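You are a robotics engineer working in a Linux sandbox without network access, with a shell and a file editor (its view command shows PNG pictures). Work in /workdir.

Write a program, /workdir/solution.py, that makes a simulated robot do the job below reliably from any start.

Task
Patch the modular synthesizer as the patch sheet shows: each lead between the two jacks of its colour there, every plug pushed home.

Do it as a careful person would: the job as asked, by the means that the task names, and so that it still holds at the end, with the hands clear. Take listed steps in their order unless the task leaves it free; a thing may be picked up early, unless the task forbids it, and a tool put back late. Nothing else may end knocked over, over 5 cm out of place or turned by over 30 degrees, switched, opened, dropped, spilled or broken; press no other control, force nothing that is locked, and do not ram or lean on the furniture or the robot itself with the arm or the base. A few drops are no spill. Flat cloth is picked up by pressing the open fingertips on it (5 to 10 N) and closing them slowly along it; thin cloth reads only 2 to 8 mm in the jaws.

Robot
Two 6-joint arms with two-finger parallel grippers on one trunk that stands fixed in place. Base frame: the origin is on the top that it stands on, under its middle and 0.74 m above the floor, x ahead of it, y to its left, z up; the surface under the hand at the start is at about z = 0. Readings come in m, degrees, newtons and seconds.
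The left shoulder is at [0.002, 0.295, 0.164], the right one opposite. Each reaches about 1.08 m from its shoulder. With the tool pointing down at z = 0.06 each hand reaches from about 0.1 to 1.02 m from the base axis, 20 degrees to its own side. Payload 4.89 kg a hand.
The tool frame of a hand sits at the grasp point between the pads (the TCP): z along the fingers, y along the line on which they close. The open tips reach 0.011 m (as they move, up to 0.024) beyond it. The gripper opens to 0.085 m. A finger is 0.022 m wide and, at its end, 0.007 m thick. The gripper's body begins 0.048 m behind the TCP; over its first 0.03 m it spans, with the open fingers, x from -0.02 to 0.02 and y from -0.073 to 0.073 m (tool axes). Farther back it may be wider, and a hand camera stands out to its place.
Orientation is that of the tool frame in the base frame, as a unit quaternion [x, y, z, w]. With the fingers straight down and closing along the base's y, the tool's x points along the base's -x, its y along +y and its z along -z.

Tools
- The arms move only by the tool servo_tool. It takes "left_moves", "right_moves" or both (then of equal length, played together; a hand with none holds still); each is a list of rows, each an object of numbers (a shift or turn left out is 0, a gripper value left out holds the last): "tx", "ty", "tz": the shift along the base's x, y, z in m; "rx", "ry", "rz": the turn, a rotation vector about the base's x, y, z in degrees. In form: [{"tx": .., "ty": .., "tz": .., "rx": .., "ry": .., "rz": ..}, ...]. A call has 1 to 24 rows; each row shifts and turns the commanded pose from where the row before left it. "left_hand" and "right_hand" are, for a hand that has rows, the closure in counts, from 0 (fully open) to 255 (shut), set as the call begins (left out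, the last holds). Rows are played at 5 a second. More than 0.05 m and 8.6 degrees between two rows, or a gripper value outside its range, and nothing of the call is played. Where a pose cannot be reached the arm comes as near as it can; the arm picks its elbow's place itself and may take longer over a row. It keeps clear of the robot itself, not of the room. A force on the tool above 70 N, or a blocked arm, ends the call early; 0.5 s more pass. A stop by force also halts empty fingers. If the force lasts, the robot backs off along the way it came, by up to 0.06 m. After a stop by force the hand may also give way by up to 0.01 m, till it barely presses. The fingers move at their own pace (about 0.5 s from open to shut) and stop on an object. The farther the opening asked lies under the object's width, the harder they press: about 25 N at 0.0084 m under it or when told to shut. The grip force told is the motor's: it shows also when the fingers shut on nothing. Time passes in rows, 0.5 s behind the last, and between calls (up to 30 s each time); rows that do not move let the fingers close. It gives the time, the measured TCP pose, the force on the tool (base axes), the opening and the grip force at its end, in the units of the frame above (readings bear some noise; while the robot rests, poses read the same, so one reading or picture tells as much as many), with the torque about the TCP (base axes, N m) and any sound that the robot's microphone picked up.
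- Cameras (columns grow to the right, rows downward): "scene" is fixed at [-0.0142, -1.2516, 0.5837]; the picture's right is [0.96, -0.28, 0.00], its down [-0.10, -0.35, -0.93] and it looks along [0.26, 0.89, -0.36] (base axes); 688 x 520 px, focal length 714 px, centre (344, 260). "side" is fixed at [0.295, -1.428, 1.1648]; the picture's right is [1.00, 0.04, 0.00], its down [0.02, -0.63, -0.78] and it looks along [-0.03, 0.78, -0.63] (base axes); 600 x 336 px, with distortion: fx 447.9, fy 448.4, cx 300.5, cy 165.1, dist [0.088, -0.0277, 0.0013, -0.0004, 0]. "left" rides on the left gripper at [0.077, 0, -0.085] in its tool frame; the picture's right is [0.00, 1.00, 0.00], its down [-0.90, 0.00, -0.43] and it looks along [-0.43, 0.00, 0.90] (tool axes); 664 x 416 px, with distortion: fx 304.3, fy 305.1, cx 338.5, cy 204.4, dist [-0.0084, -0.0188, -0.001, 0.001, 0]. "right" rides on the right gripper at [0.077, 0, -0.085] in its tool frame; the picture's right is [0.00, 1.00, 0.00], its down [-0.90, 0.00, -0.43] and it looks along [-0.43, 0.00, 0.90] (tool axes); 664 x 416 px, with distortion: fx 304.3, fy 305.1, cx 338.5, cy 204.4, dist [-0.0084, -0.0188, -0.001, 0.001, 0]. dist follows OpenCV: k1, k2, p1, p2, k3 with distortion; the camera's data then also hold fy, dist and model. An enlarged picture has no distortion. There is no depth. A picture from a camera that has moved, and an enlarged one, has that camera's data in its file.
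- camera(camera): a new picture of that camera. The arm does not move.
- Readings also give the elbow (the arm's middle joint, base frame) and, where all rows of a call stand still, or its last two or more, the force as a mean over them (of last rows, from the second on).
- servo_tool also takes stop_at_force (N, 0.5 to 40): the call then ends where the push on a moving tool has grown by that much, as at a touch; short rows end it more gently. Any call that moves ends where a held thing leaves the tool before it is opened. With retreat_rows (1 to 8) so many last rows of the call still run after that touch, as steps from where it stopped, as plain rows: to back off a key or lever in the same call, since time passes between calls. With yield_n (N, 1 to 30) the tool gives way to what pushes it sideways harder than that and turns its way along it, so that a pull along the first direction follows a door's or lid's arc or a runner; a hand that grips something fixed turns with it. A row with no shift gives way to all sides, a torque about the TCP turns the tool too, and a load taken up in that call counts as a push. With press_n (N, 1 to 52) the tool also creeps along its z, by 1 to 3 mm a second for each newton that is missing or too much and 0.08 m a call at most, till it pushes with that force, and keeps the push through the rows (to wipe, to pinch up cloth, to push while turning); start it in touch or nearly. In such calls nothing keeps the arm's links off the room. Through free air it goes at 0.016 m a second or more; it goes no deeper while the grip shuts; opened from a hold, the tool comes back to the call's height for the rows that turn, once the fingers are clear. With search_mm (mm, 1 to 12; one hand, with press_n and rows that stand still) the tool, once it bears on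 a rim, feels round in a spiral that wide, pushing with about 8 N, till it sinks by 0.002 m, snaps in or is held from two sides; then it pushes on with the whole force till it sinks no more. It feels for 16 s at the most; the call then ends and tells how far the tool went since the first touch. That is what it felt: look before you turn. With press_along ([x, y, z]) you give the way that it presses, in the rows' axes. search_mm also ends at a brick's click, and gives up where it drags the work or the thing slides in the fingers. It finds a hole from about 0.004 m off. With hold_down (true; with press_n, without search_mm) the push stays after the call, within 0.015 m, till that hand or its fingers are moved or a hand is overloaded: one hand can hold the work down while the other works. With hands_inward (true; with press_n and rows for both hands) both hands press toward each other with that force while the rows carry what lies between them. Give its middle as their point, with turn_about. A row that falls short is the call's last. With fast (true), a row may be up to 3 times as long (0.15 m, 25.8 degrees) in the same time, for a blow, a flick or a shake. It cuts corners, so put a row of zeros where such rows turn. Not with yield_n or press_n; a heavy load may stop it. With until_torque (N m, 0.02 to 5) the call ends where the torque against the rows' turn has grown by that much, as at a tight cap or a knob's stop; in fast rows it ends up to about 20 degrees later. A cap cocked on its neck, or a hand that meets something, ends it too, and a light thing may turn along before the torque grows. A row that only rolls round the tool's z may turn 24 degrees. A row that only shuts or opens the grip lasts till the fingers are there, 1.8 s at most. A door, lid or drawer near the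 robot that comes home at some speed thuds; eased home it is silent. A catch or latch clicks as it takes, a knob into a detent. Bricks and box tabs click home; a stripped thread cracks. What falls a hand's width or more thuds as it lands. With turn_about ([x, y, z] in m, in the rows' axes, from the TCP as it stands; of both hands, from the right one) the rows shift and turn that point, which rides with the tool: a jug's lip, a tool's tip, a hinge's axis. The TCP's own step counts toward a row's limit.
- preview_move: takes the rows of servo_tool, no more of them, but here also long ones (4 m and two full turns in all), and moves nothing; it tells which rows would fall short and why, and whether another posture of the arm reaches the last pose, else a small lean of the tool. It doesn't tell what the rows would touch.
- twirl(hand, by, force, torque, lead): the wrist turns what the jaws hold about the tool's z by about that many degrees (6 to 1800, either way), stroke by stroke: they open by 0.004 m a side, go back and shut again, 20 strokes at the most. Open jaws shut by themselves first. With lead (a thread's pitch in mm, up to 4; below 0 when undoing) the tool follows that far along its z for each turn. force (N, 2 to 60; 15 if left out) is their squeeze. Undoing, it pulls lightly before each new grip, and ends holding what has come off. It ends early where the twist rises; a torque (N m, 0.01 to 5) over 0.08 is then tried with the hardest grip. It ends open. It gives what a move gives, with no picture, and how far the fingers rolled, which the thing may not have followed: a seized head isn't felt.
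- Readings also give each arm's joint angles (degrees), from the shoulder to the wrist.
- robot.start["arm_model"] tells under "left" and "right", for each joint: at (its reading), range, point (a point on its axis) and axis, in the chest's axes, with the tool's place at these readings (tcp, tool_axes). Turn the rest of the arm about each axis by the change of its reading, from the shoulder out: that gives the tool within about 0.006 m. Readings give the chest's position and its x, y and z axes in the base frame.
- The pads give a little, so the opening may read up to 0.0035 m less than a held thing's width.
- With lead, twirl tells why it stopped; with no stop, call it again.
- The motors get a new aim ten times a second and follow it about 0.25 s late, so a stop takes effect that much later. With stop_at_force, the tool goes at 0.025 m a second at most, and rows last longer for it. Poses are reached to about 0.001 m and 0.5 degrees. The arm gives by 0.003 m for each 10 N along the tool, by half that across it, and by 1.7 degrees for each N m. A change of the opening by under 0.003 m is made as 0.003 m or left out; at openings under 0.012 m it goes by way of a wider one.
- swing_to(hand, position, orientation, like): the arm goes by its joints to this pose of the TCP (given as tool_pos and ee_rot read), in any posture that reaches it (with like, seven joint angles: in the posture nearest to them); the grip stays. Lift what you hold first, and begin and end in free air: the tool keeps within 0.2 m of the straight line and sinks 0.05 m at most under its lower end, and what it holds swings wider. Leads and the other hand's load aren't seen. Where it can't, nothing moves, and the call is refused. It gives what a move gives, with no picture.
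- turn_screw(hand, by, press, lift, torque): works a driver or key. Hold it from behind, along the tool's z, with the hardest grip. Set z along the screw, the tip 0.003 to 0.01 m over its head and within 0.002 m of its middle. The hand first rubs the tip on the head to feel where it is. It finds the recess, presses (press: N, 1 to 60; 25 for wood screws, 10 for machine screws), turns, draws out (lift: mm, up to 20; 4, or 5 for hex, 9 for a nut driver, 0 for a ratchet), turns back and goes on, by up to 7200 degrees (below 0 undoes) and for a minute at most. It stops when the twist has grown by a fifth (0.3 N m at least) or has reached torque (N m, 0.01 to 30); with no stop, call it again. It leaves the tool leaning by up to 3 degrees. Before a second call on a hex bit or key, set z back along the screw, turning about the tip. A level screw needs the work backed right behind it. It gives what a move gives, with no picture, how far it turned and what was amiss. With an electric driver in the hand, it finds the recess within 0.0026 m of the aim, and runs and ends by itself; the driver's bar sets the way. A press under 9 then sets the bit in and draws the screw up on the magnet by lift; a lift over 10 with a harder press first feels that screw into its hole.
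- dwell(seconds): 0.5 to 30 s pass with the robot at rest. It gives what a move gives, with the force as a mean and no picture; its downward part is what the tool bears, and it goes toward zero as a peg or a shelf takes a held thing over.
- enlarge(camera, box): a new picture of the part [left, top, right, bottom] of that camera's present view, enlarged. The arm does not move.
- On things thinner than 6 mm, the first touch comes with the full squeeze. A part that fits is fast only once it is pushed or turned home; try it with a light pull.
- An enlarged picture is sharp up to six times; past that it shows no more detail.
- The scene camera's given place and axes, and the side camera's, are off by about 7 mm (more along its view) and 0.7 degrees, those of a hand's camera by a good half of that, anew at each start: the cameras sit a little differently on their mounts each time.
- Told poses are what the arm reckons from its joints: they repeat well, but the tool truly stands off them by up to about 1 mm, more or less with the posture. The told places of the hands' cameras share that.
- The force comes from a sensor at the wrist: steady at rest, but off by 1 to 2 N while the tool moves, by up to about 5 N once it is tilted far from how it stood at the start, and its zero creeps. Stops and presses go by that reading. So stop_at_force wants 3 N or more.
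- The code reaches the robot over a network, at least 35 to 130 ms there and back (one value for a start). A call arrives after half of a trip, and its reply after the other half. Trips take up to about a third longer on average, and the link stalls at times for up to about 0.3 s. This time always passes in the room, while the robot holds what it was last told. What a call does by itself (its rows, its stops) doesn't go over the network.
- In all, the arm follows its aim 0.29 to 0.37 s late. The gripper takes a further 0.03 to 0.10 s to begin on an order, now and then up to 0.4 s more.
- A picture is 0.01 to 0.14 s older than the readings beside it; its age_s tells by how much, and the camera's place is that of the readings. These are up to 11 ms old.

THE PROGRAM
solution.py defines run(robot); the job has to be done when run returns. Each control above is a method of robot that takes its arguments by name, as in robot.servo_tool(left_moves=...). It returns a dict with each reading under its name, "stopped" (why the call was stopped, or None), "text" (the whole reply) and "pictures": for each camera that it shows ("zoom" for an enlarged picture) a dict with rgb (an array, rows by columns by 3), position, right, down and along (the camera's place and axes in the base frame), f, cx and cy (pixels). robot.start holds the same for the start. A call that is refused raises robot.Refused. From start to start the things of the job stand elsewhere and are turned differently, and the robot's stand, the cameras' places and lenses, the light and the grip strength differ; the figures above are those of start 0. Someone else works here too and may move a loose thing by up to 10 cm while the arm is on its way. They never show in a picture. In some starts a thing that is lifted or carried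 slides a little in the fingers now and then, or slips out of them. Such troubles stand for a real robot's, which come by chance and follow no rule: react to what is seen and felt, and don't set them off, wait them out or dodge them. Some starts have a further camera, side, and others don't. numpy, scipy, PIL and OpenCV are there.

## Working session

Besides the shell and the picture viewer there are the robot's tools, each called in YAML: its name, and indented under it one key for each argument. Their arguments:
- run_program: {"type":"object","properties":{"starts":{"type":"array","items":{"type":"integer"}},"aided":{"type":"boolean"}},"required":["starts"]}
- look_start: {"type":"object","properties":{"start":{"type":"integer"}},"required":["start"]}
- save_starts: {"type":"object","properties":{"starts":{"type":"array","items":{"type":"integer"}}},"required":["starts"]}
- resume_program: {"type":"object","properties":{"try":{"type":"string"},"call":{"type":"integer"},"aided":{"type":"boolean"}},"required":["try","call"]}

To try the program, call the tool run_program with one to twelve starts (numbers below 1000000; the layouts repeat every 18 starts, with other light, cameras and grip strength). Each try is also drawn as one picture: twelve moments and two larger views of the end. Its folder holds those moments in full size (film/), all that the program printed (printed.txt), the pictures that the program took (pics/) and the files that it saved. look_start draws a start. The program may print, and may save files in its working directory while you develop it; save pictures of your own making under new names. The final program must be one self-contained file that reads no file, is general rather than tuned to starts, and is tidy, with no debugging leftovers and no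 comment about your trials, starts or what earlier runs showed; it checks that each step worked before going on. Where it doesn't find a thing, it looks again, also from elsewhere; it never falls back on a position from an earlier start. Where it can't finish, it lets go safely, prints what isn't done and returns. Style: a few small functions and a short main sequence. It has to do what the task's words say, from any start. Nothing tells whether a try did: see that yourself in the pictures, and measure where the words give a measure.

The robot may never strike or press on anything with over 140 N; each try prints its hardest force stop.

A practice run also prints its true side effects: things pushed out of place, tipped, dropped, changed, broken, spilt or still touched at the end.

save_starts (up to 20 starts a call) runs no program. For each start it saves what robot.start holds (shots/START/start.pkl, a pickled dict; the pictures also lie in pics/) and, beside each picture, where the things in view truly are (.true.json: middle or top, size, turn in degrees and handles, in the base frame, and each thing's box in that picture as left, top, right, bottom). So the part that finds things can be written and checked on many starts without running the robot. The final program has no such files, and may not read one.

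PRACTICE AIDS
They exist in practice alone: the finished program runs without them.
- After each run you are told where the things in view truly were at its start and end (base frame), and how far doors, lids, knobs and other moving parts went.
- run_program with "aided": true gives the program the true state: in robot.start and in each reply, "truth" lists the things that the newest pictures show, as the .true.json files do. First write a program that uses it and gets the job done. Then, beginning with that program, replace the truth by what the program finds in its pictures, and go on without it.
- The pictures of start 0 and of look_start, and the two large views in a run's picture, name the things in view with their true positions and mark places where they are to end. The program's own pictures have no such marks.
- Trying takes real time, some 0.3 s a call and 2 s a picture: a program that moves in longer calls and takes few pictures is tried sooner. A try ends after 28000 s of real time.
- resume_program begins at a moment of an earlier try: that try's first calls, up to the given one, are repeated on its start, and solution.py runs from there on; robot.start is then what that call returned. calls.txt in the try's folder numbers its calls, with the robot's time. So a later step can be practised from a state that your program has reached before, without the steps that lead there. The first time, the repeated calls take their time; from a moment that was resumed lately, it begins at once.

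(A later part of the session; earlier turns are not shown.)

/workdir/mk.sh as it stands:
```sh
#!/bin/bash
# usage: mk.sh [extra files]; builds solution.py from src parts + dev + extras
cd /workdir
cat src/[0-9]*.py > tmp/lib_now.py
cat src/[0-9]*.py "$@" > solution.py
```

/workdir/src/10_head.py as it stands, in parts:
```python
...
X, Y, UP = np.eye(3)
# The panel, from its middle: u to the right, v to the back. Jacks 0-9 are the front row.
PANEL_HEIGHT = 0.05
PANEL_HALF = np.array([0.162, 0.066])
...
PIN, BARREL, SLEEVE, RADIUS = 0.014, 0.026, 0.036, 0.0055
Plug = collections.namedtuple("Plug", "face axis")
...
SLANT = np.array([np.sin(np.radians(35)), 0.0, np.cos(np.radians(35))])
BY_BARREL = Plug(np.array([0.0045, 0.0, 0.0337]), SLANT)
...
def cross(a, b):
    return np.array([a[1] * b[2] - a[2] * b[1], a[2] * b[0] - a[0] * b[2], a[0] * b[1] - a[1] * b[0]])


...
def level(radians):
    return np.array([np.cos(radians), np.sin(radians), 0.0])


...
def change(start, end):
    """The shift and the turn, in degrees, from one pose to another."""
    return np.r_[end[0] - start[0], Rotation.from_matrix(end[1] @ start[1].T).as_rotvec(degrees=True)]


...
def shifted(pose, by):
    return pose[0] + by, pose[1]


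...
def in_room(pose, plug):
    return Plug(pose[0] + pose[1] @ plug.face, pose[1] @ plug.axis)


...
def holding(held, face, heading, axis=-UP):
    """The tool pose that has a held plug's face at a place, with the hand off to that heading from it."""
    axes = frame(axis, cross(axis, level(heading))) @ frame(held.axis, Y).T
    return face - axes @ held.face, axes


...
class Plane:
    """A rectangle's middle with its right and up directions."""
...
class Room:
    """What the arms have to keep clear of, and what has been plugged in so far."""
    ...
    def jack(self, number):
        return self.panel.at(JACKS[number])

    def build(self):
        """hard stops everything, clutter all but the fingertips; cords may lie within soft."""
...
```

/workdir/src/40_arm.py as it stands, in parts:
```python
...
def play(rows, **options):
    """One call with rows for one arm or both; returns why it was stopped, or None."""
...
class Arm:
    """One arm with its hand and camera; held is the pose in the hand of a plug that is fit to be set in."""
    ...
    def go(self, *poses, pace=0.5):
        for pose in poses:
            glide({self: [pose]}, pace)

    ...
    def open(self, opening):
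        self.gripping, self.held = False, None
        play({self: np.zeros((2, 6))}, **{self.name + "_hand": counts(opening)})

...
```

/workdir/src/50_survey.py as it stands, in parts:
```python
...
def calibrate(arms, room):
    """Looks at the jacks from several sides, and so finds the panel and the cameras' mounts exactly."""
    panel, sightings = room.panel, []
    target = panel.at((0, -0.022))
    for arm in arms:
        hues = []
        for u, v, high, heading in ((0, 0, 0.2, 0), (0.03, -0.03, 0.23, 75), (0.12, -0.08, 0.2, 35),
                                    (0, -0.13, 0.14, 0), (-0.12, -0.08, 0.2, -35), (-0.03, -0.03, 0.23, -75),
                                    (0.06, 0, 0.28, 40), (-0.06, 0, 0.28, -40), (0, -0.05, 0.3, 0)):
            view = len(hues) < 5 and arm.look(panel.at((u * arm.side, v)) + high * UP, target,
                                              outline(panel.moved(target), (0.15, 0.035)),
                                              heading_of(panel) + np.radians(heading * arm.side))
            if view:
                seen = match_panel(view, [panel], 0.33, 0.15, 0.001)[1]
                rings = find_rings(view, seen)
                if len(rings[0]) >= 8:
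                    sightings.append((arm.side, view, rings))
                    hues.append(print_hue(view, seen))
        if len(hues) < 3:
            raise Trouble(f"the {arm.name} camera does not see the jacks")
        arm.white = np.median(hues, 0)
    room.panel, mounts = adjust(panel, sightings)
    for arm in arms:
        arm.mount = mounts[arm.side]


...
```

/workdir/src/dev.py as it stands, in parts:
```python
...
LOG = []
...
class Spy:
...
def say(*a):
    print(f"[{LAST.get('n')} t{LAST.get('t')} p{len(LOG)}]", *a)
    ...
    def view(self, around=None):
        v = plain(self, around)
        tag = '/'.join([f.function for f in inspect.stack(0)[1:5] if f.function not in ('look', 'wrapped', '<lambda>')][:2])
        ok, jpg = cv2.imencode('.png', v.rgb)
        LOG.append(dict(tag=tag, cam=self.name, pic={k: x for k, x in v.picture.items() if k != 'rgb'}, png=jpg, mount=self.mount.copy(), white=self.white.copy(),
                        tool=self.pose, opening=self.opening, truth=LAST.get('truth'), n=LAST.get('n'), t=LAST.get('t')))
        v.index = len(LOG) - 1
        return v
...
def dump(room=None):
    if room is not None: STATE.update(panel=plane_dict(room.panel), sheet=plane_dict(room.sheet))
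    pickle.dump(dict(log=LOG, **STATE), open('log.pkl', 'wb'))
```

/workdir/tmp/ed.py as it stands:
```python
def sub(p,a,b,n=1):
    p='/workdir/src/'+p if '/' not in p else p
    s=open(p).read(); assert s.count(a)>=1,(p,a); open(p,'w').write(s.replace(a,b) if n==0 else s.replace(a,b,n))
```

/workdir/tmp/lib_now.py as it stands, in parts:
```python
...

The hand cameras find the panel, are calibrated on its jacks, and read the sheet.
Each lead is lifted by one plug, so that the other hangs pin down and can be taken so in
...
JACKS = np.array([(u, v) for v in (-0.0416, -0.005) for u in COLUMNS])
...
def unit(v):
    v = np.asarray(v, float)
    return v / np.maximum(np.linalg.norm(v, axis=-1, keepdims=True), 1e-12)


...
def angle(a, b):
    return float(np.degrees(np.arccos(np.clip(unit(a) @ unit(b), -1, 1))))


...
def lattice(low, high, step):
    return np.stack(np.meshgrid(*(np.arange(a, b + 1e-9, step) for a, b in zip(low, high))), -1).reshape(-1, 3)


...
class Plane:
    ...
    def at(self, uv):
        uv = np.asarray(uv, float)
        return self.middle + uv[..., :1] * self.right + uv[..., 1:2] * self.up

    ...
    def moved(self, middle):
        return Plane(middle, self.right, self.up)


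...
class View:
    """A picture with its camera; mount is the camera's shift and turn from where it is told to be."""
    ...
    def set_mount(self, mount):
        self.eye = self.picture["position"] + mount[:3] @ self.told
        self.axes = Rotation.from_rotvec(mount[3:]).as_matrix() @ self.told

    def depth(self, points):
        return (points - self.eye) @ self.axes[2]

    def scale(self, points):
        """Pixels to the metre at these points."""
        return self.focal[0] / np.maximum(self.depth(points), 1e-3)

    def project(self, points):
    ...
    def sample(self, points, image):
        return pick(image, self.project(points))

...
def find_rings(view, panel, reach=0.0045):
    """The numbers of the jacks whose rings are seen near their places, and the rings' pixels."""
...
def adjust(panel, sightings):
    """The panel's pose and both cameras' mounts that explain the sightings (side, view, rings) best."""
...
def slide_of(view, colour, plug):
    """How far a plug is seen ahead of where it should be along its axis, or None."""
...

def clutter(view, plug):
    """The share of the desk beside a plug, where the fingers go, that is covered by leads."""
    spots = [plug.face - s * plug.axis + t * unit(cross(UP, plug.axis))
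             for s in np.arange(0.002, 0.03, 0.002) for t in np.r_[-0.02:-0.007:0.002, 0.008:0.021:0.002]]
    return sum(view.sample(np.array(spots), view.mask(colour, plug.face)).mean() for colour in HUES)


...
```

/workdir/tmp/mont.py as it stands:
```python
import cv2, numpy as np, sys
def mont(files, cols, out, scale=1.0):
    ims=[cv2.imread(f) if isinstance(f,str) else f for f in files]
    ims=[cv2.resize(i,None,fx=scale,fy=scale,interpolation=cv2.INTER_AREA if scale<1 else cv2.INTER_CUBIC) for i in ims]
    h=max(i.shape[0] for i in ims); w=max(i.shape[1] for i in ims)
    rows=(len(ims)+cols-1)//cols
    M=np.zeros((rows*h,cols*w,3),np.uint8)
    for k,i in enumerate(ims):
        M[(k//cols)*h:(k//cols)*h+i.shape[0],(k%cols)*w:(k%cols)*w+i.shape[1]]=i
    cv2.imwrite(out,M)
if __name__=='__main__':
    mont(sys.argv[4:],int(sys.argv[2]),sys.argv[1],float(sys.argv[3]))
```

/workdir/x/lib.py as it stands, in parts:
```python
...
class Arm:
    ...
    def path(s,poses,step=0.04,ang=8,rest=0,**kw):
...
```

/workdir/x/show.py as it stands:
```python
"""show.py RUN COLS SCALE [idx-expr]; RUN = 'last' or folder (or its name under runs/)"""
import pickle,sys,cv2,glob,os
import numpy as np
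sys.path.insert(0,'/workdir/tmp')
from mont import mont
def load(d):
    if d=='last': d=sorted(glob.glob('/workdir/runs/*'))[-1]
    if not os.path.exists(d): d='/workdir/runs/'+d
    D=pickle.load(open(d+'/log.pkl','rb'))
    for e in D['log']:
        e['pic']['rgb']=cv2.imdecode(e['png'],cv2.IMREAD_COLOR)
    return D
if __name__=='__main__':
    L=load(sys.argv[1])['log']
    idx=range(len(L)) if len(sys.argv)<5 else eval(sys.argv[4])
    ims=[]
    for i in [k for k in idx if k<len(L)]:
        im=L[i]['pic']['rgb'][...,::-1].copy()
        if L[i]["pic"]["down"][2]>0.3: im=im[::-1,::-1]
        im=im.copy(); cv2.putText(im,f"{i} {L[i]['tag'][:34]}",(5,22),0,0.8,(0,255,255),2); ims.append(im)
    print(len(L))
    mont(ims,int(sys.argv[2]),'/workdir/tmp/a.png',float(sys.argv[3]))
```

View /workdir/tmp/a.png

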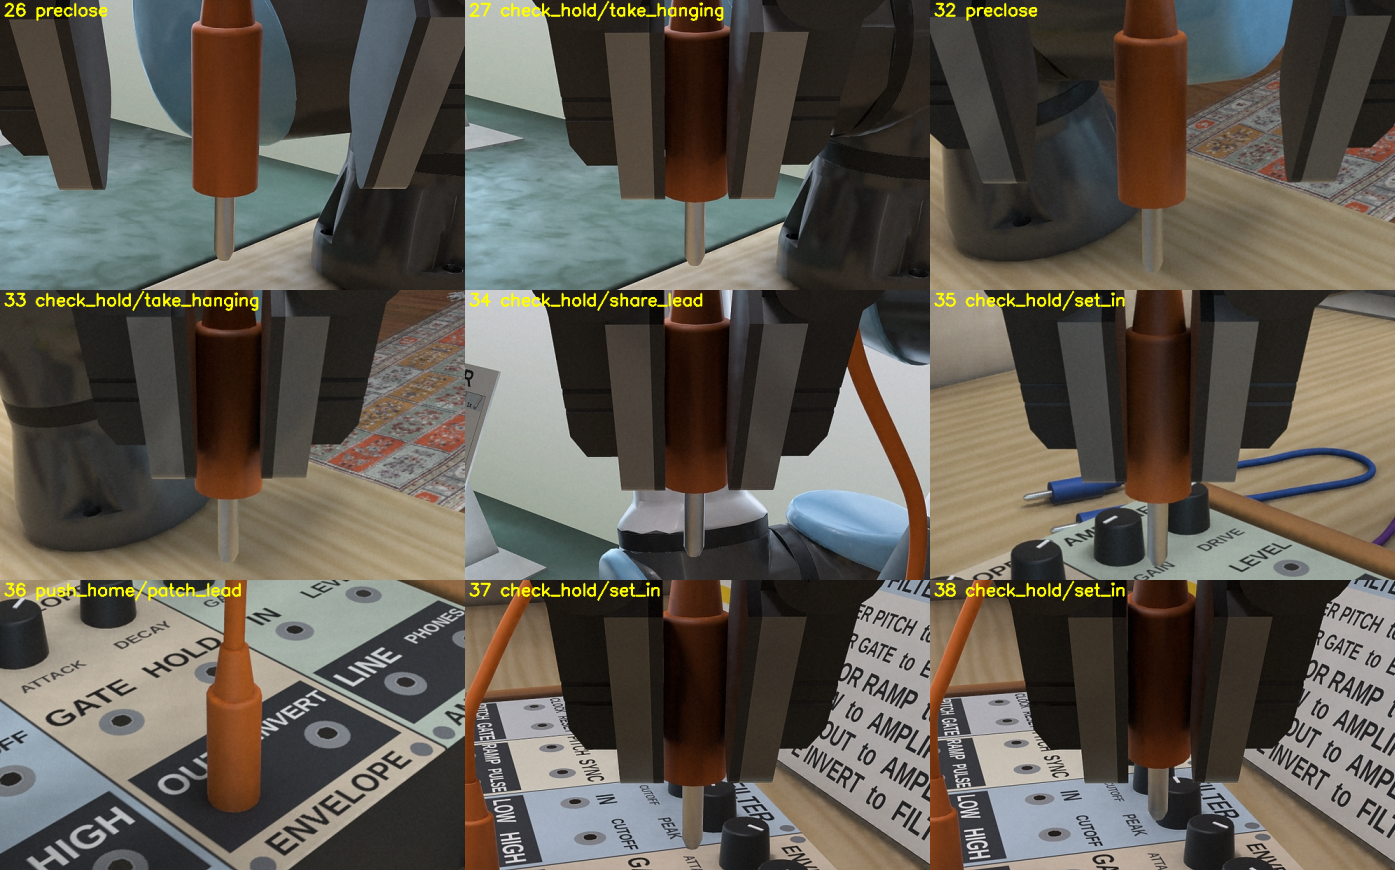

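View /workdir/tmp/b.png

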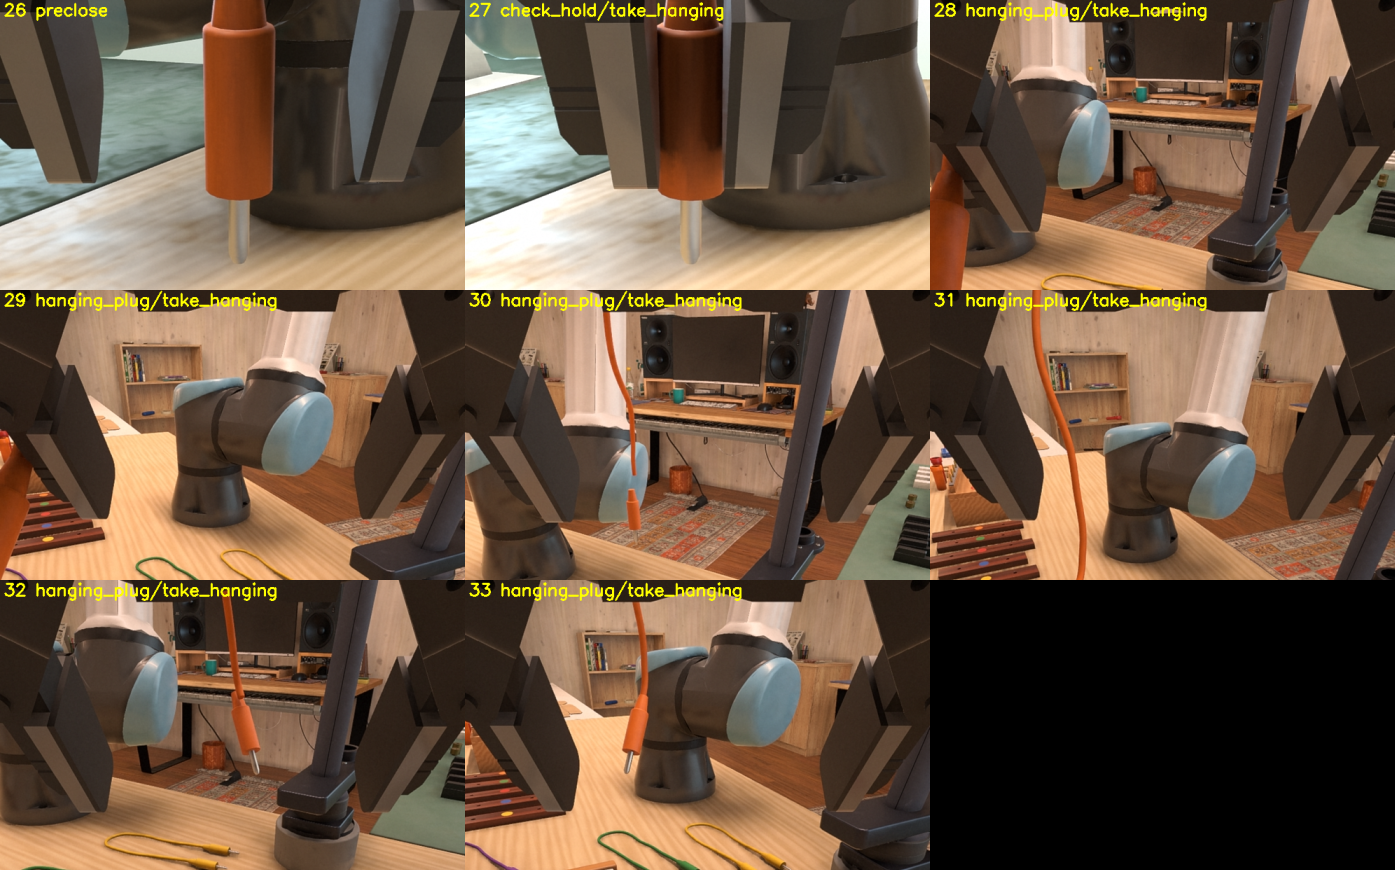

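```bash
cd /workdir && cat > x/state.py <<'E'
"""state.py RUN : prints code for restore(robot) -> arms, room, patch with that run's calibration"""
import sys,pickle,numpy as np
D=pickle.load(open('/workdir/runs/'+sys.argv[1]+'/log.pkl','rb'))
if 'state' in D: S=D['state']
else:
    S={}
    for e in D['log']: S[e['cam']]=(e['mount'].tolist(),e['white'].tolist())
print(f'''
PATCH={{'red':[0,12],'yellow':[1,16],'orange':[6,19],'purple':[15,7],'blue':[2,14],'green':[4,18]}}
def restore(robot):
    robot=Spy(robot); room=Room()
    first=robot.dwell(seconds=0.5); pics={{n:robot.camera(camera=n)['pictures'][n] for n in ('left','right')}}
    robot.start={{**first,'pictures':pics}}
    arms=[Arm(robot,s,room) for s in (1,-1)]
    arms[0].other,arms[1].other=arms[::-1]
    room.panel=Plane(*map(np.array,{[a.tolist() for a in D['panel']]})); room.sheet=Plane(*map(np.array,{[a.tolist() for a in D['sheet']]})); room.build()
    S={S}
    for a in arms:
        a.mount,a.white=map(np.array,S[a.name]); a.gripping=0.002<a.opening<0.0125
    return arms,room
''')
E
python x/state.py 015_start0 > x/st.py; cat > x/e7.py <<'E'
def run(robot):
    arms,room=restore(robot); arm=arms[1]; jack=19; room.plugged[6]='orange'
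    arm.held=Plug(BY_BARREL.face+np.array([-0.0011,0,-0.0009]),SLANT); h=np.radians(-105)
    place=room.jack(jack); n=level(h); y=cross(UP,n)
    try:
        for dn,dy in [(0,0),(1,0),(2,0),(3,0),(4,0),(-1,0),(-2,0),(-3,0)]:
            p=place+(dn*n+dy*y)/1000
            arm.go(holding(arm.held,p+(PIN+0.003)*UP,h),pace=0.3)
            if (dn,dy)==(0,0): arm.view([place-0.015*UP,place+0.045*UP])
            goal=holding(arm.held,p+(PIN-0.005)*UP,h)
            st=play({arm:[change(arm.pose,goal)/10]*10},stop_at_force=3)
            f=in_room(arm.pose,arm.held).face-place
            say(dn,dy,bool(st),'tip n,y,z',np.round(np.array([f@n,f@y,f[2]-PIN])*1000,2),'F',arm.force)
            arm.view([place-0.015*UP,place+0.045*UP])
            arm.go(shifted(arm.pose,(PIN+0.003-f[2])*UP),pace=0.3)
    finally: dump(room)
E
./mk.sh src/dev.py x/st.py x/e7.py; sed -n 114,120p runs/015_start0/calls.txt
```

```text
114 221.6 s servo_tool
115 223.0 s servo_tool
116 226.8 s servo_tool
117 226.8 s enlarge
118 229.0 s servo_tool
119 246.8 s servo_tool
120 248.3 s servo_tool
```

resume_program:
  try: "runs/015_start0"
  call: 117
  aided: true

```text
start 0: the program ran to its end; ended at 266 s after 36 calls; force stops 0; side effects: mod orange b is still touched; picture: runs/016_start0/film.png
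truly, at the start (base frame, m): red patch lead middle [0.156, 0.16, 0.003]; yellow patch lead middle [0.265, -0.345, 0.003]; yellow plug middle [0.207, -0.272, 0.006], turned -169.0 degrees; yellow plug middle [0.241, -0.25, 0.006], turned 42.0 degrees; blue patch lead middle [0.482, -0.374, 0.003]; blue plug middle [0.496, -0.278, 0.006], turned 60.0 degrees; blue plug middle [0.534, -0.292, 0.006], turned 131.0 degrees; green patch lead middle [0.373, -0.461, 0.003]; green plug middle [0.31, -0.387, 0.006], turned 169.0 degrees; green plug middle [0.345, -0.368, 0.006], turned -172.0 degrees; orange patch lead middle [0.398, 0.259, 0.003]; orange plug middle [0.382, 0.164, 0.006], turned -1.0 degrees; purple patch lead middle [0.381, -0.389, 0.007]; purple plug middle [0.353, -0.296, 0.006], turned 175.0 degrees; purple plug middle [0.393, -0.295, 0.006], turned 23.0 degrees; patch sheet middle [0.594, 0.02, 0.133], turned -84.0 degrees
truly, at the end (base frame, m): red patch lead middle [0.156, 0.16, 0.003]; red plug middle [0.139, 0.064, 0.006], turned 143.0 degrees; red plug middle [0.179, 0.066, 0.006], turned 149.0 degrees; yellow patch lead middle [0.265, -0.345, 0.003]; yellow plug middle [0.207, -0.272, 0.006], turned -169.0 degrees; yellow plug middle [0.241, -0.25, 0.006], turned 42.0 degrees; blue patch lead middle [0.482, -0.374, 0.003]; blue plug middle [0.496, -0.278, 0.006], turned 60.0 degrees; blue plug middle [0.534, -0.292, 0.006], turned 131.0 degrees; green patch lead middle [0.373, -0.461, 0.003]; green plug middle [0.31, -0.387, 0.006], turned 169.0 degrees; green plug middle [0.345, -0.368, 0.006], turned -172.0 degrees; orange patch lead middle [0.386, -0.163, 0.131]; orange plug middle [0.326, -0.146, 0.059], turned -150.0 degrees; orange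 plug middle [0.364, -0.23, 0.078], turned 163.0 degrees; purple patch lead middle [0.381, -0.389, 0.007]
[6 t232.7 p1]   call servo_tool ['stop_at_force'] stopped in row 9 (right hand): the force on the tool changed by as much as was asked; the commanded pose now l []
[6 t232.7 p1] 0 0 True tip n,y,z [-0.62  0.3  -1.36] F [ 0.1 -1.2  0.2]
[10 t237.1 p2]   call servo_tool ['stop_at_force'] stopped in row 7 (right hand): the force on the tool changed by as much as was asked; the commanded pose now l []
[10 t237.1 p2] 1 0 True tip n,y,z [ 1.36 -0.07 -1.4 ] F [-1.2 -1.5 -0.3]
[14 t241.9 p3]   call servo_tool ['stop_at_force'] stopped in row 9 (right hand): the force on the tool changed by as much as was asked; the commanded pose now l []
[14 t241.9 p3] 2 0 True tip n,y,z [ 1.92  0.14 -1.9 ] F [ 0.1 -1.5 -0.6]
[18 t246.8 p4]   call servo_tool ['stop_at_force'] stopped in row 10 (right hand): the force on the tool changed by as much as was asked; the commanded pose now  []
[18 t246.8 p4] 3 0 True tip n,y,z [ 3.22  0.57 -2.98] F [-0.4 -1.4 -0.3]
[22 t251.5 p5]   call servo_tool ['stop_at_force'] stopped in row 9 (right hand): the force on the tool changed by as much as was asked; the commanded pose now l []
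[22 t251.5 p5] 4 0 True tip n,y,z [ 3.92  0.03 -2.47] F [ 0.3 -1.6 -0.1]
[26 t256.1 p6]   call servo_tool ['stop_at_force'] stopped in row 8 (right hand): the force on the tool changed by as much as was asked; the commanded pose now l []
[26 t256.1 p6] -1 0 True tip n,y,z [-0.93 -0.18 -1.37] F [-1.1 -1.5  0.2]
[30 t260.6 p7]   call servo_tool ['stop_at_force'] stopped in row 8 (right hand): the force on the tool changed by as much as was asked; the commanded pose now l []
[30 t260.6 p7] -2 0 True tip n,y,z [-2.24  0.45 -1.48] F [-0.5 -0.5  0.1]
[34 t265.1 p8]   call servo_tool ['stop_at_force'] stopped in row 8 (right hand): the force on the tool changed by as much as was asked; the commanded pose now l []
[34 t265.1 p8] -3 0 True tip n,y,z [-3.12 -0.13 -1.32] F [-0.3 -1.4  0.2]
```

```bash
cd /workdir && python x/show.py last 3 0.7
```

```text
9
```

View /workdir/tmp/a.png

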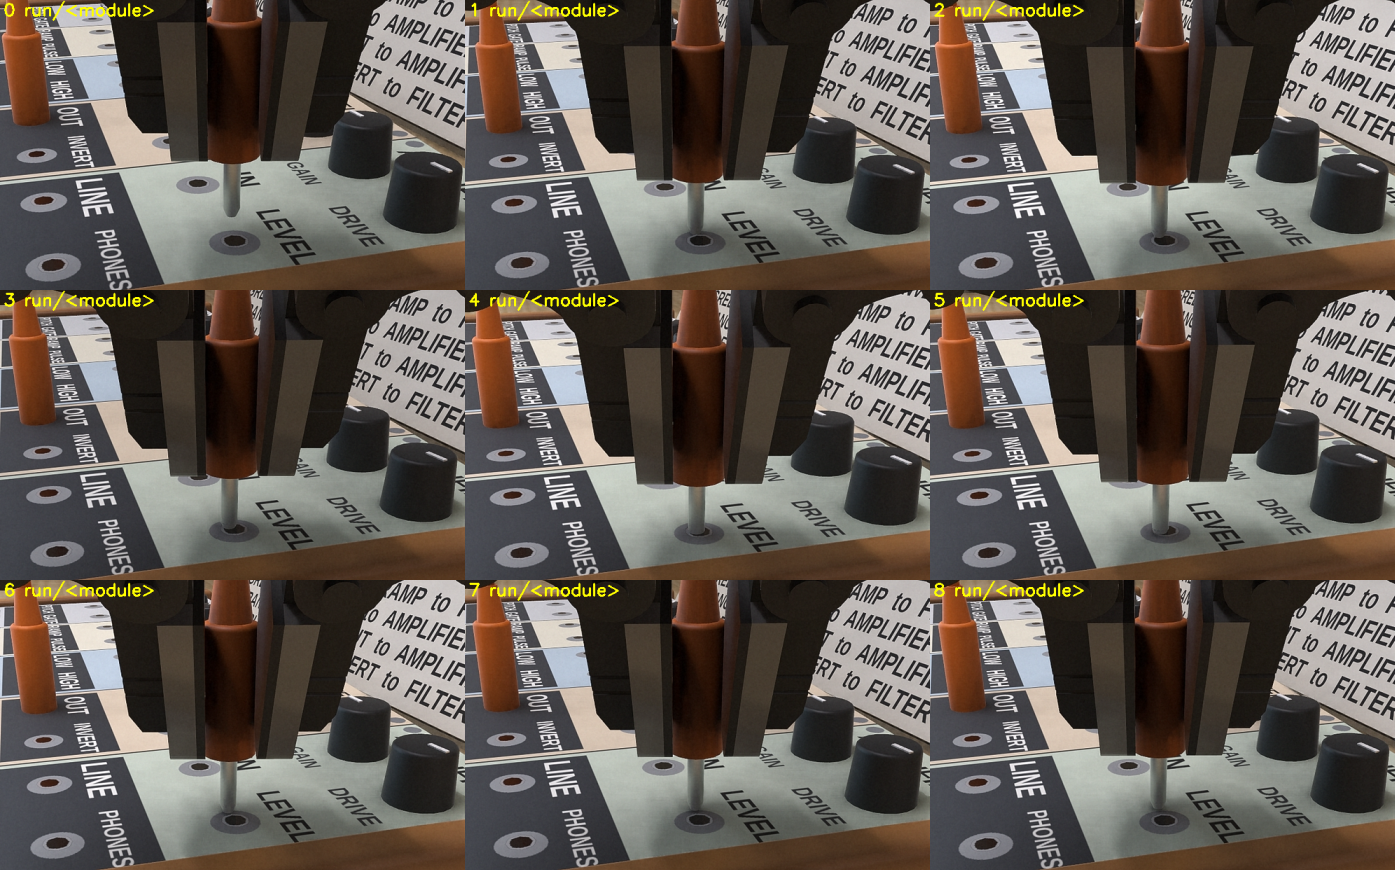

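```bash
cd /workdir && cat > x/e7.py <<'E'
def run(robot):
    arms,room=restore(robot); arm=arms[1]; room.plugged[6]='orange'
    arm.held=Plug(BY_BARREL.face+np.array([-0.0011,0,-0.0009]),SLANT)
    try:
        for jack,hd in ((19,-105),(9,-135),(8,-120),(18,-135),(17,-105),(7,-135)):
            h=np.radians(hd); place=room.jack(jack); n=level(h); y=cross(UP,n)
            p=place-0.005*n
            arm.go(holding(arm.held,p+(PIN+0.03)*UP,h),holding(arm.held,p+(PIN+0.003)*UP,h),pace=0.3)
            goal=holding(arm.held,p+(PIN-0.006)*UP,h)
            st=play({arm:[change(arm.pose,goal)/10]*10},stop_at_force=3)
            f=in_room(arm.pose,arm.held).face-place
            say(jack,bool(st),'tip n,y,z',np.round(np.array([f@n,f@y,f[2]-PIN])*1000,2),'F',arm.force)
            arm.view([place+0.012*n,place+0.02*UP]); LOG[-1]['extra']=(jack,h,tuple(arm.held))
            arm.go(shifted(arm.pose,0.04*UP),pace=0.3)
        print(st)
    finally: dump(room)
E
./mk.sh src/dev.py x/st.py x/e7.py
```

```text
(no output)
```

resume_program:
  try: "runs/015_start0"
  call: 117
  aided: true

```text
start 0: the program crashed; ended at 240 s after 9 calls; force stops 0; side effects: mod orange b is still touched; picture: runs/017_start0/film.png
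truly, at the start (base frame, m): red patch lead middle [0.156, 0.16, 0.003]; yellow patch lead middle [0.265, -0.345, 0.003]; yellow plug middle [0.207, -0.272, 0.006], turned -169.0 degrees; yellow plug middle [0.241, -0.25, 0.006], turned 42.0 degrees; blue patch lead middle [0.482, -0.374, 0.003]; blue plug middle [0.496, -0.278, 0.006], turned 60.0 degrees; blue plug middle [0.534, -0.292, 0.006], turned 131.0 degrees; green patch lead middle [0.373, -0.461, 0.003]; green plug middle [0.31, -0.387, 0.006], turned 169.0 degrees; green plug middle [0.345, -0.368, 0.006], turned -172.0 degrees; orange patch lead middle [0.398, 0.259, 0.003]; orange plug middle [0.382, 0.164, 0.006], turned -1.0 degrees; purple patch lead middle [0.381, -0.389, 0.007]; purple plug middle [0.353, -0.296, 0.006], turned 175.0 degrees; purple plug middle [0.393, -0.295, 0.006], turned 23.0 degrees; patch sheet middle [0.594, 0.02, 0.133], turned -84.0 degrees
truly, at the end (base frame, m): red patch lead middle [0.156, 0.16, 0.003]; red plug middle [0.139, 0.064, 0.006], turned 143.0 degrees; red plug middle [0.179, 0.066, 0.006], turned 149.0 degrees; yellow patch lead middle [0.265, -0.345, 0.003]; yellow plug middle [0.207, -0.272, 0.006], turned -169.0 degrees; yellow plug middle [0.241, -0.25, 0.006], turned 42.0 degrees; blue patch lead middle [0.482, -0.374, 0.003]; blue plug middle [0.496, -0.278, 0.006], turned 60.0 degrees; blue plug middle [0.534, -0.292, 0.006], turned 131.0 degrees; green patch lead middle [0.373, -0.461, 0.003]; green plug middle [0.31, -0.387, 0.006], turned 169.0 degrees; green plug middle [0.345, -0.368, 0.006], turned -172.0 degrees; orange patch lead middle [0.376, -0.167, 0.147]; orange plug middle [0.326, -0.146, 0.059], turned -150.0 degrees; orange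 plug middle [0.343, -0.229, 0.108], turned 144.0 degrees; purple patch lead middle [0.381, -0.389, 0.007]
[6 t233.3 p0]   call servo_tool ['stop_at_force'] stopped in row 8 (right hand): the force on the tool changed by as much as was asked; the commanded pose now l []
[6 t233.3 p0] 19 True tip n,y,z [-5.47 -0.49 -1.4 ] F [-0.4 -1.1 -0.1]
Traceback (most recent call last):
  File "solution.py", line 1328, in run
    arm.go(holding(arm.held,p+(PIN+0.03)*UP,h),holding(arm.held,p+(PIN+0.003)*UP,h),pace=0.3)
    ~~~~~~^^^^^^^^^^^^^^^^^^^^^^^^^^^^^^^^^^^^^^^^^^^^^^^^^^^^^^^^^^^^^^^^^^^^^^^^^^^^^^^^^^^
  File "solution.py", line 770, in go
    glide({self: [pose]}, pace)
    ~~~~~^^^^^^^^^^^^^^^^^^^^^^
  File "solution.py", line 677, in glide
    raise Trouble(f"the {arm.name} arm fell short")
<run_path>.Trouble: the right arm fell short
```

```bash
cd /workdir && python x/show.py last 3 0.8
```

```text
1
```

View /workdir/tmp/a.png

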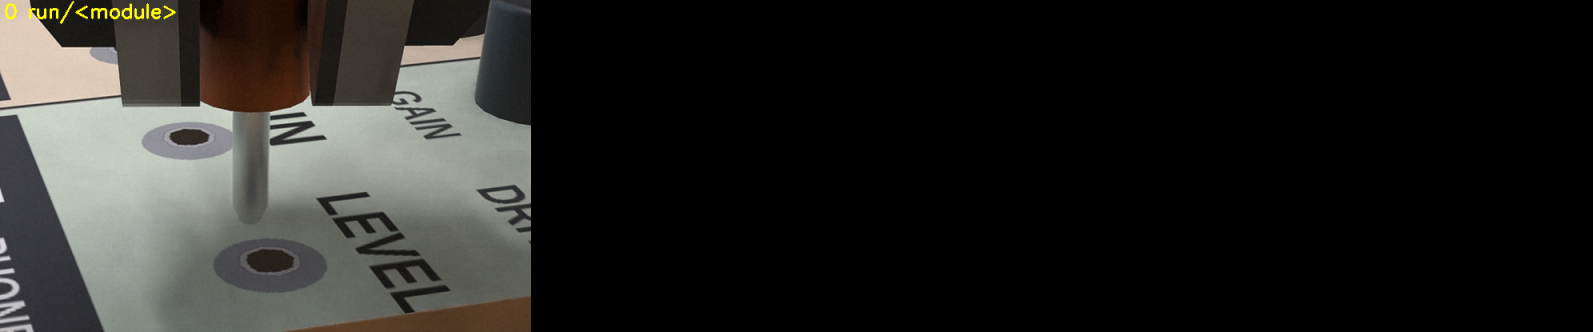

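```bash
cd /workdir && python - <<'E'
import sys; sys.path.insert(0,'tmp')
from ed import sub
sub('30_plugs.py','''def clutter(view''','''def pin_tip(view, plug):
    """Where the tip of a plug's pin is seen, near where it should be."""
    aside = unit(cross(plug.axis, view.eye - plug.face))
    near = cross(aside, plug.axis)
    tip = plug.face + PIN * plug.axis
    shape = [(tip + 0.0009 * (np.sin(a) * aside + np.cos(a) * near), plug.axis) for a in np.linspace(-1, 1, 6)]
    for way in (aside, -aside):
        shape += [(tip - s * plug.axis + 0.00175 * way, way) for s in np.linspace(0.002, 0.009, 12)]
        shape += [(tip - s * plug.axis + (0.0009 + 0.6 * s) * way, unit(way + 0.6 * plug.axis))
                  for s in (0.0001, 0.0005, 0.0009)]
    points, outward = np.array(shape).transpose(1, 0, 2)
    steps = lattice((-0.0025, -0.001, 0), (0.0025, 0.001, 0), 0.00005)
    shifts = steps[:, :1] * aside + steps[:, 1:2] * plug.axis
    smooth = cv2.GaussianBlur(view.rgb.astype(np.float32), (0, 0), 1.0)
    inside, outside = (view.sample(points + shifts[:, None] + by * outward, smooth) for by in (-0.00012, 0.00012))
    score = np.sqrt(np.linalg.norm(inside - outside, axis=2)).mean(1)
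    return tip + shifts[(score - 0.1 * (steps[:, 1] / 0.001) ** 2).argmax()]


def find_hole(view, place):
    """Where the dark hole of the jack at a place is seen, or None."""
    grid = Plane(place, X, Y).grid(0.014, 0.014, 0.0001)
    radius = np.linalg.norm(grid[35:-35, 35:-35] - place, axis=2)
    fit = cv2.matchTemplate(view.sample(grid, view.grey), np.float32(radius > 0.002), cv2.TM_CCOEFF_NORMED)
    _, score, _, (column, row) = cv2.minMaxLoc(fit)
    return grid[row + 35, column + 35] if score > 0.6 else None


def clutter(view''')
E
./mk.sh; cat > tmp/t7.py <<'E'
import sys; sys.path[:0]=['/workdir/tmp','/workdir/x']
from lib_now import *
from show import load
from mont import mont
np.set_printoptions(precision=2,suppress=True,linewidth=200)
ims=[]
for run,idx in (('016_start0',range(1,9)),('017_start0',[0])):
  D=load(run); L=D['log']; panel=Plane(*D['panel']); place=panel.at(JACKS[19]); h=np.radians(-105); n=level(h); y=cross(UP,n)
  held=Plug(BY_BARREL.face+np.array([-0.0011,0,-0.0009]),SLANT)
  for i in idx:
    e=L[i]; v=View(e['pic'],e['mount'],e['white'])
    p=in_room(e['tool'],held); s=slide_of(v,'orange',p); p=Plug(p.face+s*p.axis,p.axis)
    tip=pin_tip(v,p); hole=find_hole(v,place)
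    on=v.eye+(tip-v.eye)*(place[2]-v.eye[2])/(tip[2]-v.eye[2])
    f=in_room(e['tool'],held).face-place
    B=np.array([n,y,UP])*1000
    print(i,'told',B@f-(0,0,14),'slide %.2f'%(s*1000),'tipshift',B@(tip-p.face-PIN*p.axis),'hole',None if hole is None else B@(hole-place),'-> aim',None if hole is None else B@(f+hole-on))
    im=v.rgb[...,::-1].copy()
    for q,c in ((tip,(0,255,0)),(hole,(0,0,255))):
        if q is not None: cv2.circle(im,tuple(np.int32(np.round(v.project(q)*16))),24,c,-1,cv2.LINE_AA,4)
    ims.append(im[::-1,::-1].copy())
mont(ims,3,'/workdir/tmp/a.png',0.7)
E
python tmp/t7.py
```

```text
1 told [-0.62  0.3  -1.36] slide -0.00 tipshift [ 0.02  0.75 -0.15] hole None -> aim None
2 told [ 1.36 -0.07 -1.4 ] slide -0.10 tipshift [0.03 1.05 0.45] hole None -> aim None
3 told [ 1.92  0.14 -1.9 ] slide 0.10 tipshift [0.02 0.9  0.7 ] hole None -> aim None
4 told [ 3.22  0.57 -2.98] slide -0.20 tipshift [0.03 0.94 0.96] hole None -> aim None
5 told [ 3.92  0.03 -2.47] slide -0.20 tipshift [0.03 0.8  0.65] hole None -> aim None
6 told [-0.93 -0.18 -1.37] slide -0.30 tipshift [0.02 0.95 0.3 ] hole None -> aim None
7 told [-2.24  0.45 -1.48] slide -0.00 tipshift [0.03 0.75 0.3 ] hole None -> aim None
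8 told [-3.12 -0.13 -1.32] slide 0.30 tipshift [0.03 1.05 0.45] hole None -> aim None
0 told [-5.47 -0.49 -1.4 ] slide 0.10 tipshift [0.02 0.95 0.45] hole None -> aim None
```

```bash
cd /workdir && cat >> tmp/t7.py <<'E'
grid = Plane(place, X, Y).grid(0.02, 0.02, 0.00005)
print(grid.shape, place, v.project(place))
cv2.imwrite('/workdir/tmp/b.png',np.hstack([v.sample(grid,v.rgb)[...,::-1],im[:401]]))
E
python tmp/t7.py | tail -1
```

```text
(401, 401, 3) [ 0.36 -0.23  0.05] [354.08 118.83]
```

View /workdir/tmp/b.png

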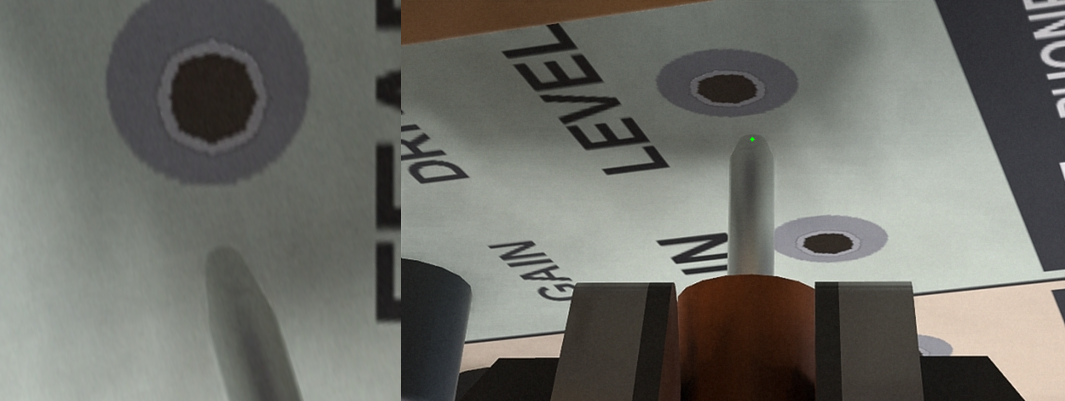

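```bash
cd /workdir && cat > tmp/t8.py <<'E'
import sys; sys.path[:0]=['/workdir/tmp','/workdir/x']
from lib_now import *
from show import load
np.set_printoptions(precision=2,suppress=True,linewidth=200)
D=load('015_start0'); panel=Plane(*D['panel'])
S=[]
for i,e in enumerate(D['log']):
    if e['tag'].startswith('calibrate'):
        v=View(e['pic'],e['mount'],e['white']); r=find_rings(v,panel); S.append((1 if e['cam']=='left' else -1,v,r))
def report(S):
    p,m=adjust(panel,S); print('panel',p.middle*1000,{k:np.r_[x[:3]*1000,np.degrees(x[3:])] for k,x in m.items()})
    for side,v,(nums,px) in S:
        v.set_mount(m[side]); P=p.at(JACKS[nums]); r=(v.project(P)-px)/v.scale(P)[:,None]*1000
        print(side,len(nums),'elev %.0f dist %.2f'%(90-angle(v.axes[2],-UP),v.depth(P).mean()),'mean',r.mean(0),'sd',r.std(0))
report(S)
E=load('016_start0')
for i in (0,8):
    e=E['log'][i]; v=View(e['pic'],e['mount'],e['white']); r=find_rings(v,panel.moved(panel.middle-0.0025*UP),0.003); print(r[0]); S.append((-1,v,r))
e=D['log'][36]; v=View(e['pic'],e['mount'],e['white']); r=find_rings(v,panel.moved(panel.middle-0.0015*UP),0.003); print(r[0]); S.append((1,v,r))
report([s for s in S if len(s[2][0])])
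E
python tmp/t8.py
```

```text
Traceback (most recent call last):
  File "/workdir/tmp/t8.py", line 15, in <module>
    report(S)
    ~~~~~~^^^
  File "/workdir/tmp/t8.py", line 11, in report
    p,m=adjust(panel,S); print('panel',p.middle*1000,{k:np.r_[x[:3]*1000,np.degrees(x[3:])] for k,x in m.items()})
        ~~~~~~^^^^^^^^^
  File "/workdir/tmp/lib_now.py", line 484, in adjust
    return unpack(least_squares(misfit, start, loss="soft_l1", f_scale=2.0, x_scale=0.001).x)[:2]
                  ~~~~~~~~~~~~~^^^^^^^^^^^^^^^^^^^^^^^^^^^^^^^^^^^^^^^^^^^^^^^^^^^^^^^^^^^
  File "/workdir/tmp/lib_now.py", line 480, in misfit
    parts.append(((view.project(places) - pixels) / view.scale(places)[:, None]).ravel() / 0.0002)
                   ~~~~~~~~~~~~~~~~~~~~~^~~~~~~~
ValueError: operands could not be broadcast together with shapes (0,2) (0,) 
```

```bash
cd /workdir && sed -i "s/r=find_rings(v,panel); S.append((1 if e\['cam'\]=='left' else -1,v,r))/r=find_rings(v,panel); len(r[0]) and S.append((1 if e['cam']=='left' else -1,v,r))/" tmp/t8.py && python tmp/t8.py
```

```text
panel [367.61 -99.41  48.57] {1: array([ 0.15, -1.38,  1.01,  0.35, -0.09, -0.17]), -1: array([ 4.2 , -4.06,  2.94,  0.17, -0.08, -0.19])}
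1 20 elev 82 dist 0.20 mean [-0.16  0.06] sd [0.03 0.12]
1 13 elev 68 dist 0.23 mean [-0.71 -0.09] sd [0.11 0.05]
1 20 elev 38 dist 0.17 mean [-0.03  0.17] sd [0.05 0.1 ]
1 17 elev 43 dist 0.25 mean [0.42 0.21] sd [0.1  0.07]
1 13 elev 68 dist 0.23 mean [ 0.41 -0.34] sd [0.11 0.05]
-1 6 elev 82 dist 0.19 mean [ 0.46 -0.8 ] sd [0.07 0.05]
-1 7 elev 68 dist 0.21 mean [-0.74  0.5 ] sd [0.07 0.22]
-1 3 elev 44 dist 0.18 mean [-0.44  0.39] sd [0.06 0.05]
-1 8 elev 39 dist 0.17 mean [ 1.14 -0.05] sd [0.17 0.09]
[10, 11, 12, 18, 19]
[10, 11, 18, 19]
[7, 16]
panel [368.54 -99.38  47.75] {1: array([ 0.54, -1.38,  1.95,  0.36, -0.17, -0.05]), -1: array([ 5.12, -2.59,  4.07, -0.04, -0.12,  0.07])}
1 20 elev 82 dist 0.20 mean [-0.78  0.84] sd [0.05 0.12]
1 13 elev 68 dist 0.23 mean [-2.2  -0.25] sd [0.13 0.04]
1 20 elev 38 dist 0.17 mean [-0.57  0.15] sd [0.14 0.07]
1 17 elev 43 dist 0.25 mean [0.62 0.21] sd [0.11 0.08]
1 13 elev 68 dist 0.23 mean [ 0.72 -0.43] sd [0.11 0.04]
-1 6 elev 83 dist 0.19 mean [-0.41 -0.55] sd [0.07 0.08]
-1 7 elev 68 dist 0.21 mean [-0.62 -0.21] sd [0.03 0.25]
-1 3 elev 44 dist 0.18 mean [-0.47 -0.21] sd [0.07 0.06]
-1 8 elev 39 dist 0.17 mean [ 0.21 -0.68] sd [0.17 0.15]
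-1 5 elev 30 dist 0.27 mean [1.03 0.88] sd [0.11 0.08]
-1 4 elev 30 dist 0.25 mean [0.87 1.3 ] sd [0.1  0.06]
1 2 elev 29 dist 0.21 mean [ 1.31 -0.31] sd [0.09 0.07]
```

```bash
cd /workdir && python - <<'E'
import sys; sys.path.insert(0,'tmp')
from ed import sub
sub('30_plugs.py','''    grid = Plane(place, X, Y).grid(0.014, 0.014, 0.0001)
    radius = np.linalg.norm(grid[35:-35, 35:-35] - place, axis=2)
    fit = cv2.matchTemplate(view.sample(grid, view.grey), np.float32(radius > 0.002), cv2.TM_CCOEFF_NORMED)
''','''    toward = unit((view.eye - place) * (1, 1, 0))
    grid = Plane(place, cross(toward, UP), toward).grid(0.015, 0.025, 0.0001)
    radius = np.linalg.norm(Plane(np.zeros(3), X, Y).grid(0.007, 0.007, 0.0001), axis=2)
    shades = np.interp(radius, [0.0019, 0.0023, 0.0026, 0.0029], [0, 1.3, 1.3, 1]).astype(np.float32)
    fit = cv2.matchTemplate(view.sample(grid, view.grey), shades, cv2.TM_CCOEFF_NORMED)
''')
sub('10_head.py','PANEL_HEIGHT = 0.05','PANEL_HEIGHT = 0.048')
sub('50_survey.py','''        for u, v, high, heading in ((0, 0, 0.2, 0), (0.03, -0.03, 0.23, 75), (0.12, -0.08, 0.2, 35),
                                    (0, -0.13, 0.14, 0), (-0.12, -0.08, 0.2, -35), (-0.03, -0.03, 0.23, -75),
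                                    (0.06, 0, 0.28, 40), (-0.06, 0, 0.28, -40), (0, -0.05, 0.3, 0)):
            view = len(hues) < 5 and''','''        for u, v, high, heading in ((0, 0, 0.2, 0), (0.03, -0.03, 0.23, 75), (0.12, -0.08, 0.2, 35),
                                    (0, -0.13, 0.14, 0), (-0.17, -0.16, 0.135, -50), (-0.12, -0.08, 0.2, -35),
                                    (-0.03, -0.03, 0.23, -75), (0.06, 0, 0.28, 40), (-0.06, 0, 0.28, -40),
                                    (0, -0.05, 0.3, 0)):
            view = len(hues) < 6 and''')
E
./mk.sh; python tmp/t7.py | head -9
```

```text
1 told [-0.62  0.3  -1.36] slide -0.00 tipshift [ 0.02  0.75 -0.15] hole [4.95 1.98 0.  ] -> aim [ 1.95  1.29 12.64]
2 told [ 1.36 -0.07 -1.4 ] slide -0.10 tipshift [0.03 1.05 0.45] hole [4.97 2.03 0.  ] -> aim [ 3.23  1.01 12.6 ]
3 told [ 1.92  0.14 -1.9 ] slide 0.10 tipshift [0.02 0.9  0.7 ] hole [5.34 1.99 0.  ] -> aim [ 2.7   1.22 12.1 ]
4 told [ 3.22  0.57 -2.98] slide -0.20 tipshift [0.03 0.94 0.96] hole None -> aim None
5 told [ 3.92  0.03 -2.47] slide -0.20 tipshift [0.03 0.8  0.65] hole None -> aim None
6 told [-0.93 -0.18 -1.37] slide -0.30 tipshift [0.02 0.95 0.3 ] hole [4.75 2.09 0.  ] -> aim [ 3.19  1.22 12.63]
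7 told [-2.24  0.45 -1.48] slide -0.00 tipshift [0.03 0.75 0.3 ] hole [5.16 1.83 0.  ] -> aim [ 2.79  1.11 12.52]
8 told [-3.12 -0.13 -1.32] slide 0.30 tipshift [0.03 1.05 0.45] hole [5.25 1.97 0.  ] -> aim [ 2.85  1.04 12.68]
0 told [-5.47 -0.49 -1.4 ] slide 0.10 tipshift [0.02 0.95 0.45] hole [4.86 1.96 0.  ] -> aim [ 2.72  1.14 12.6 ]
```

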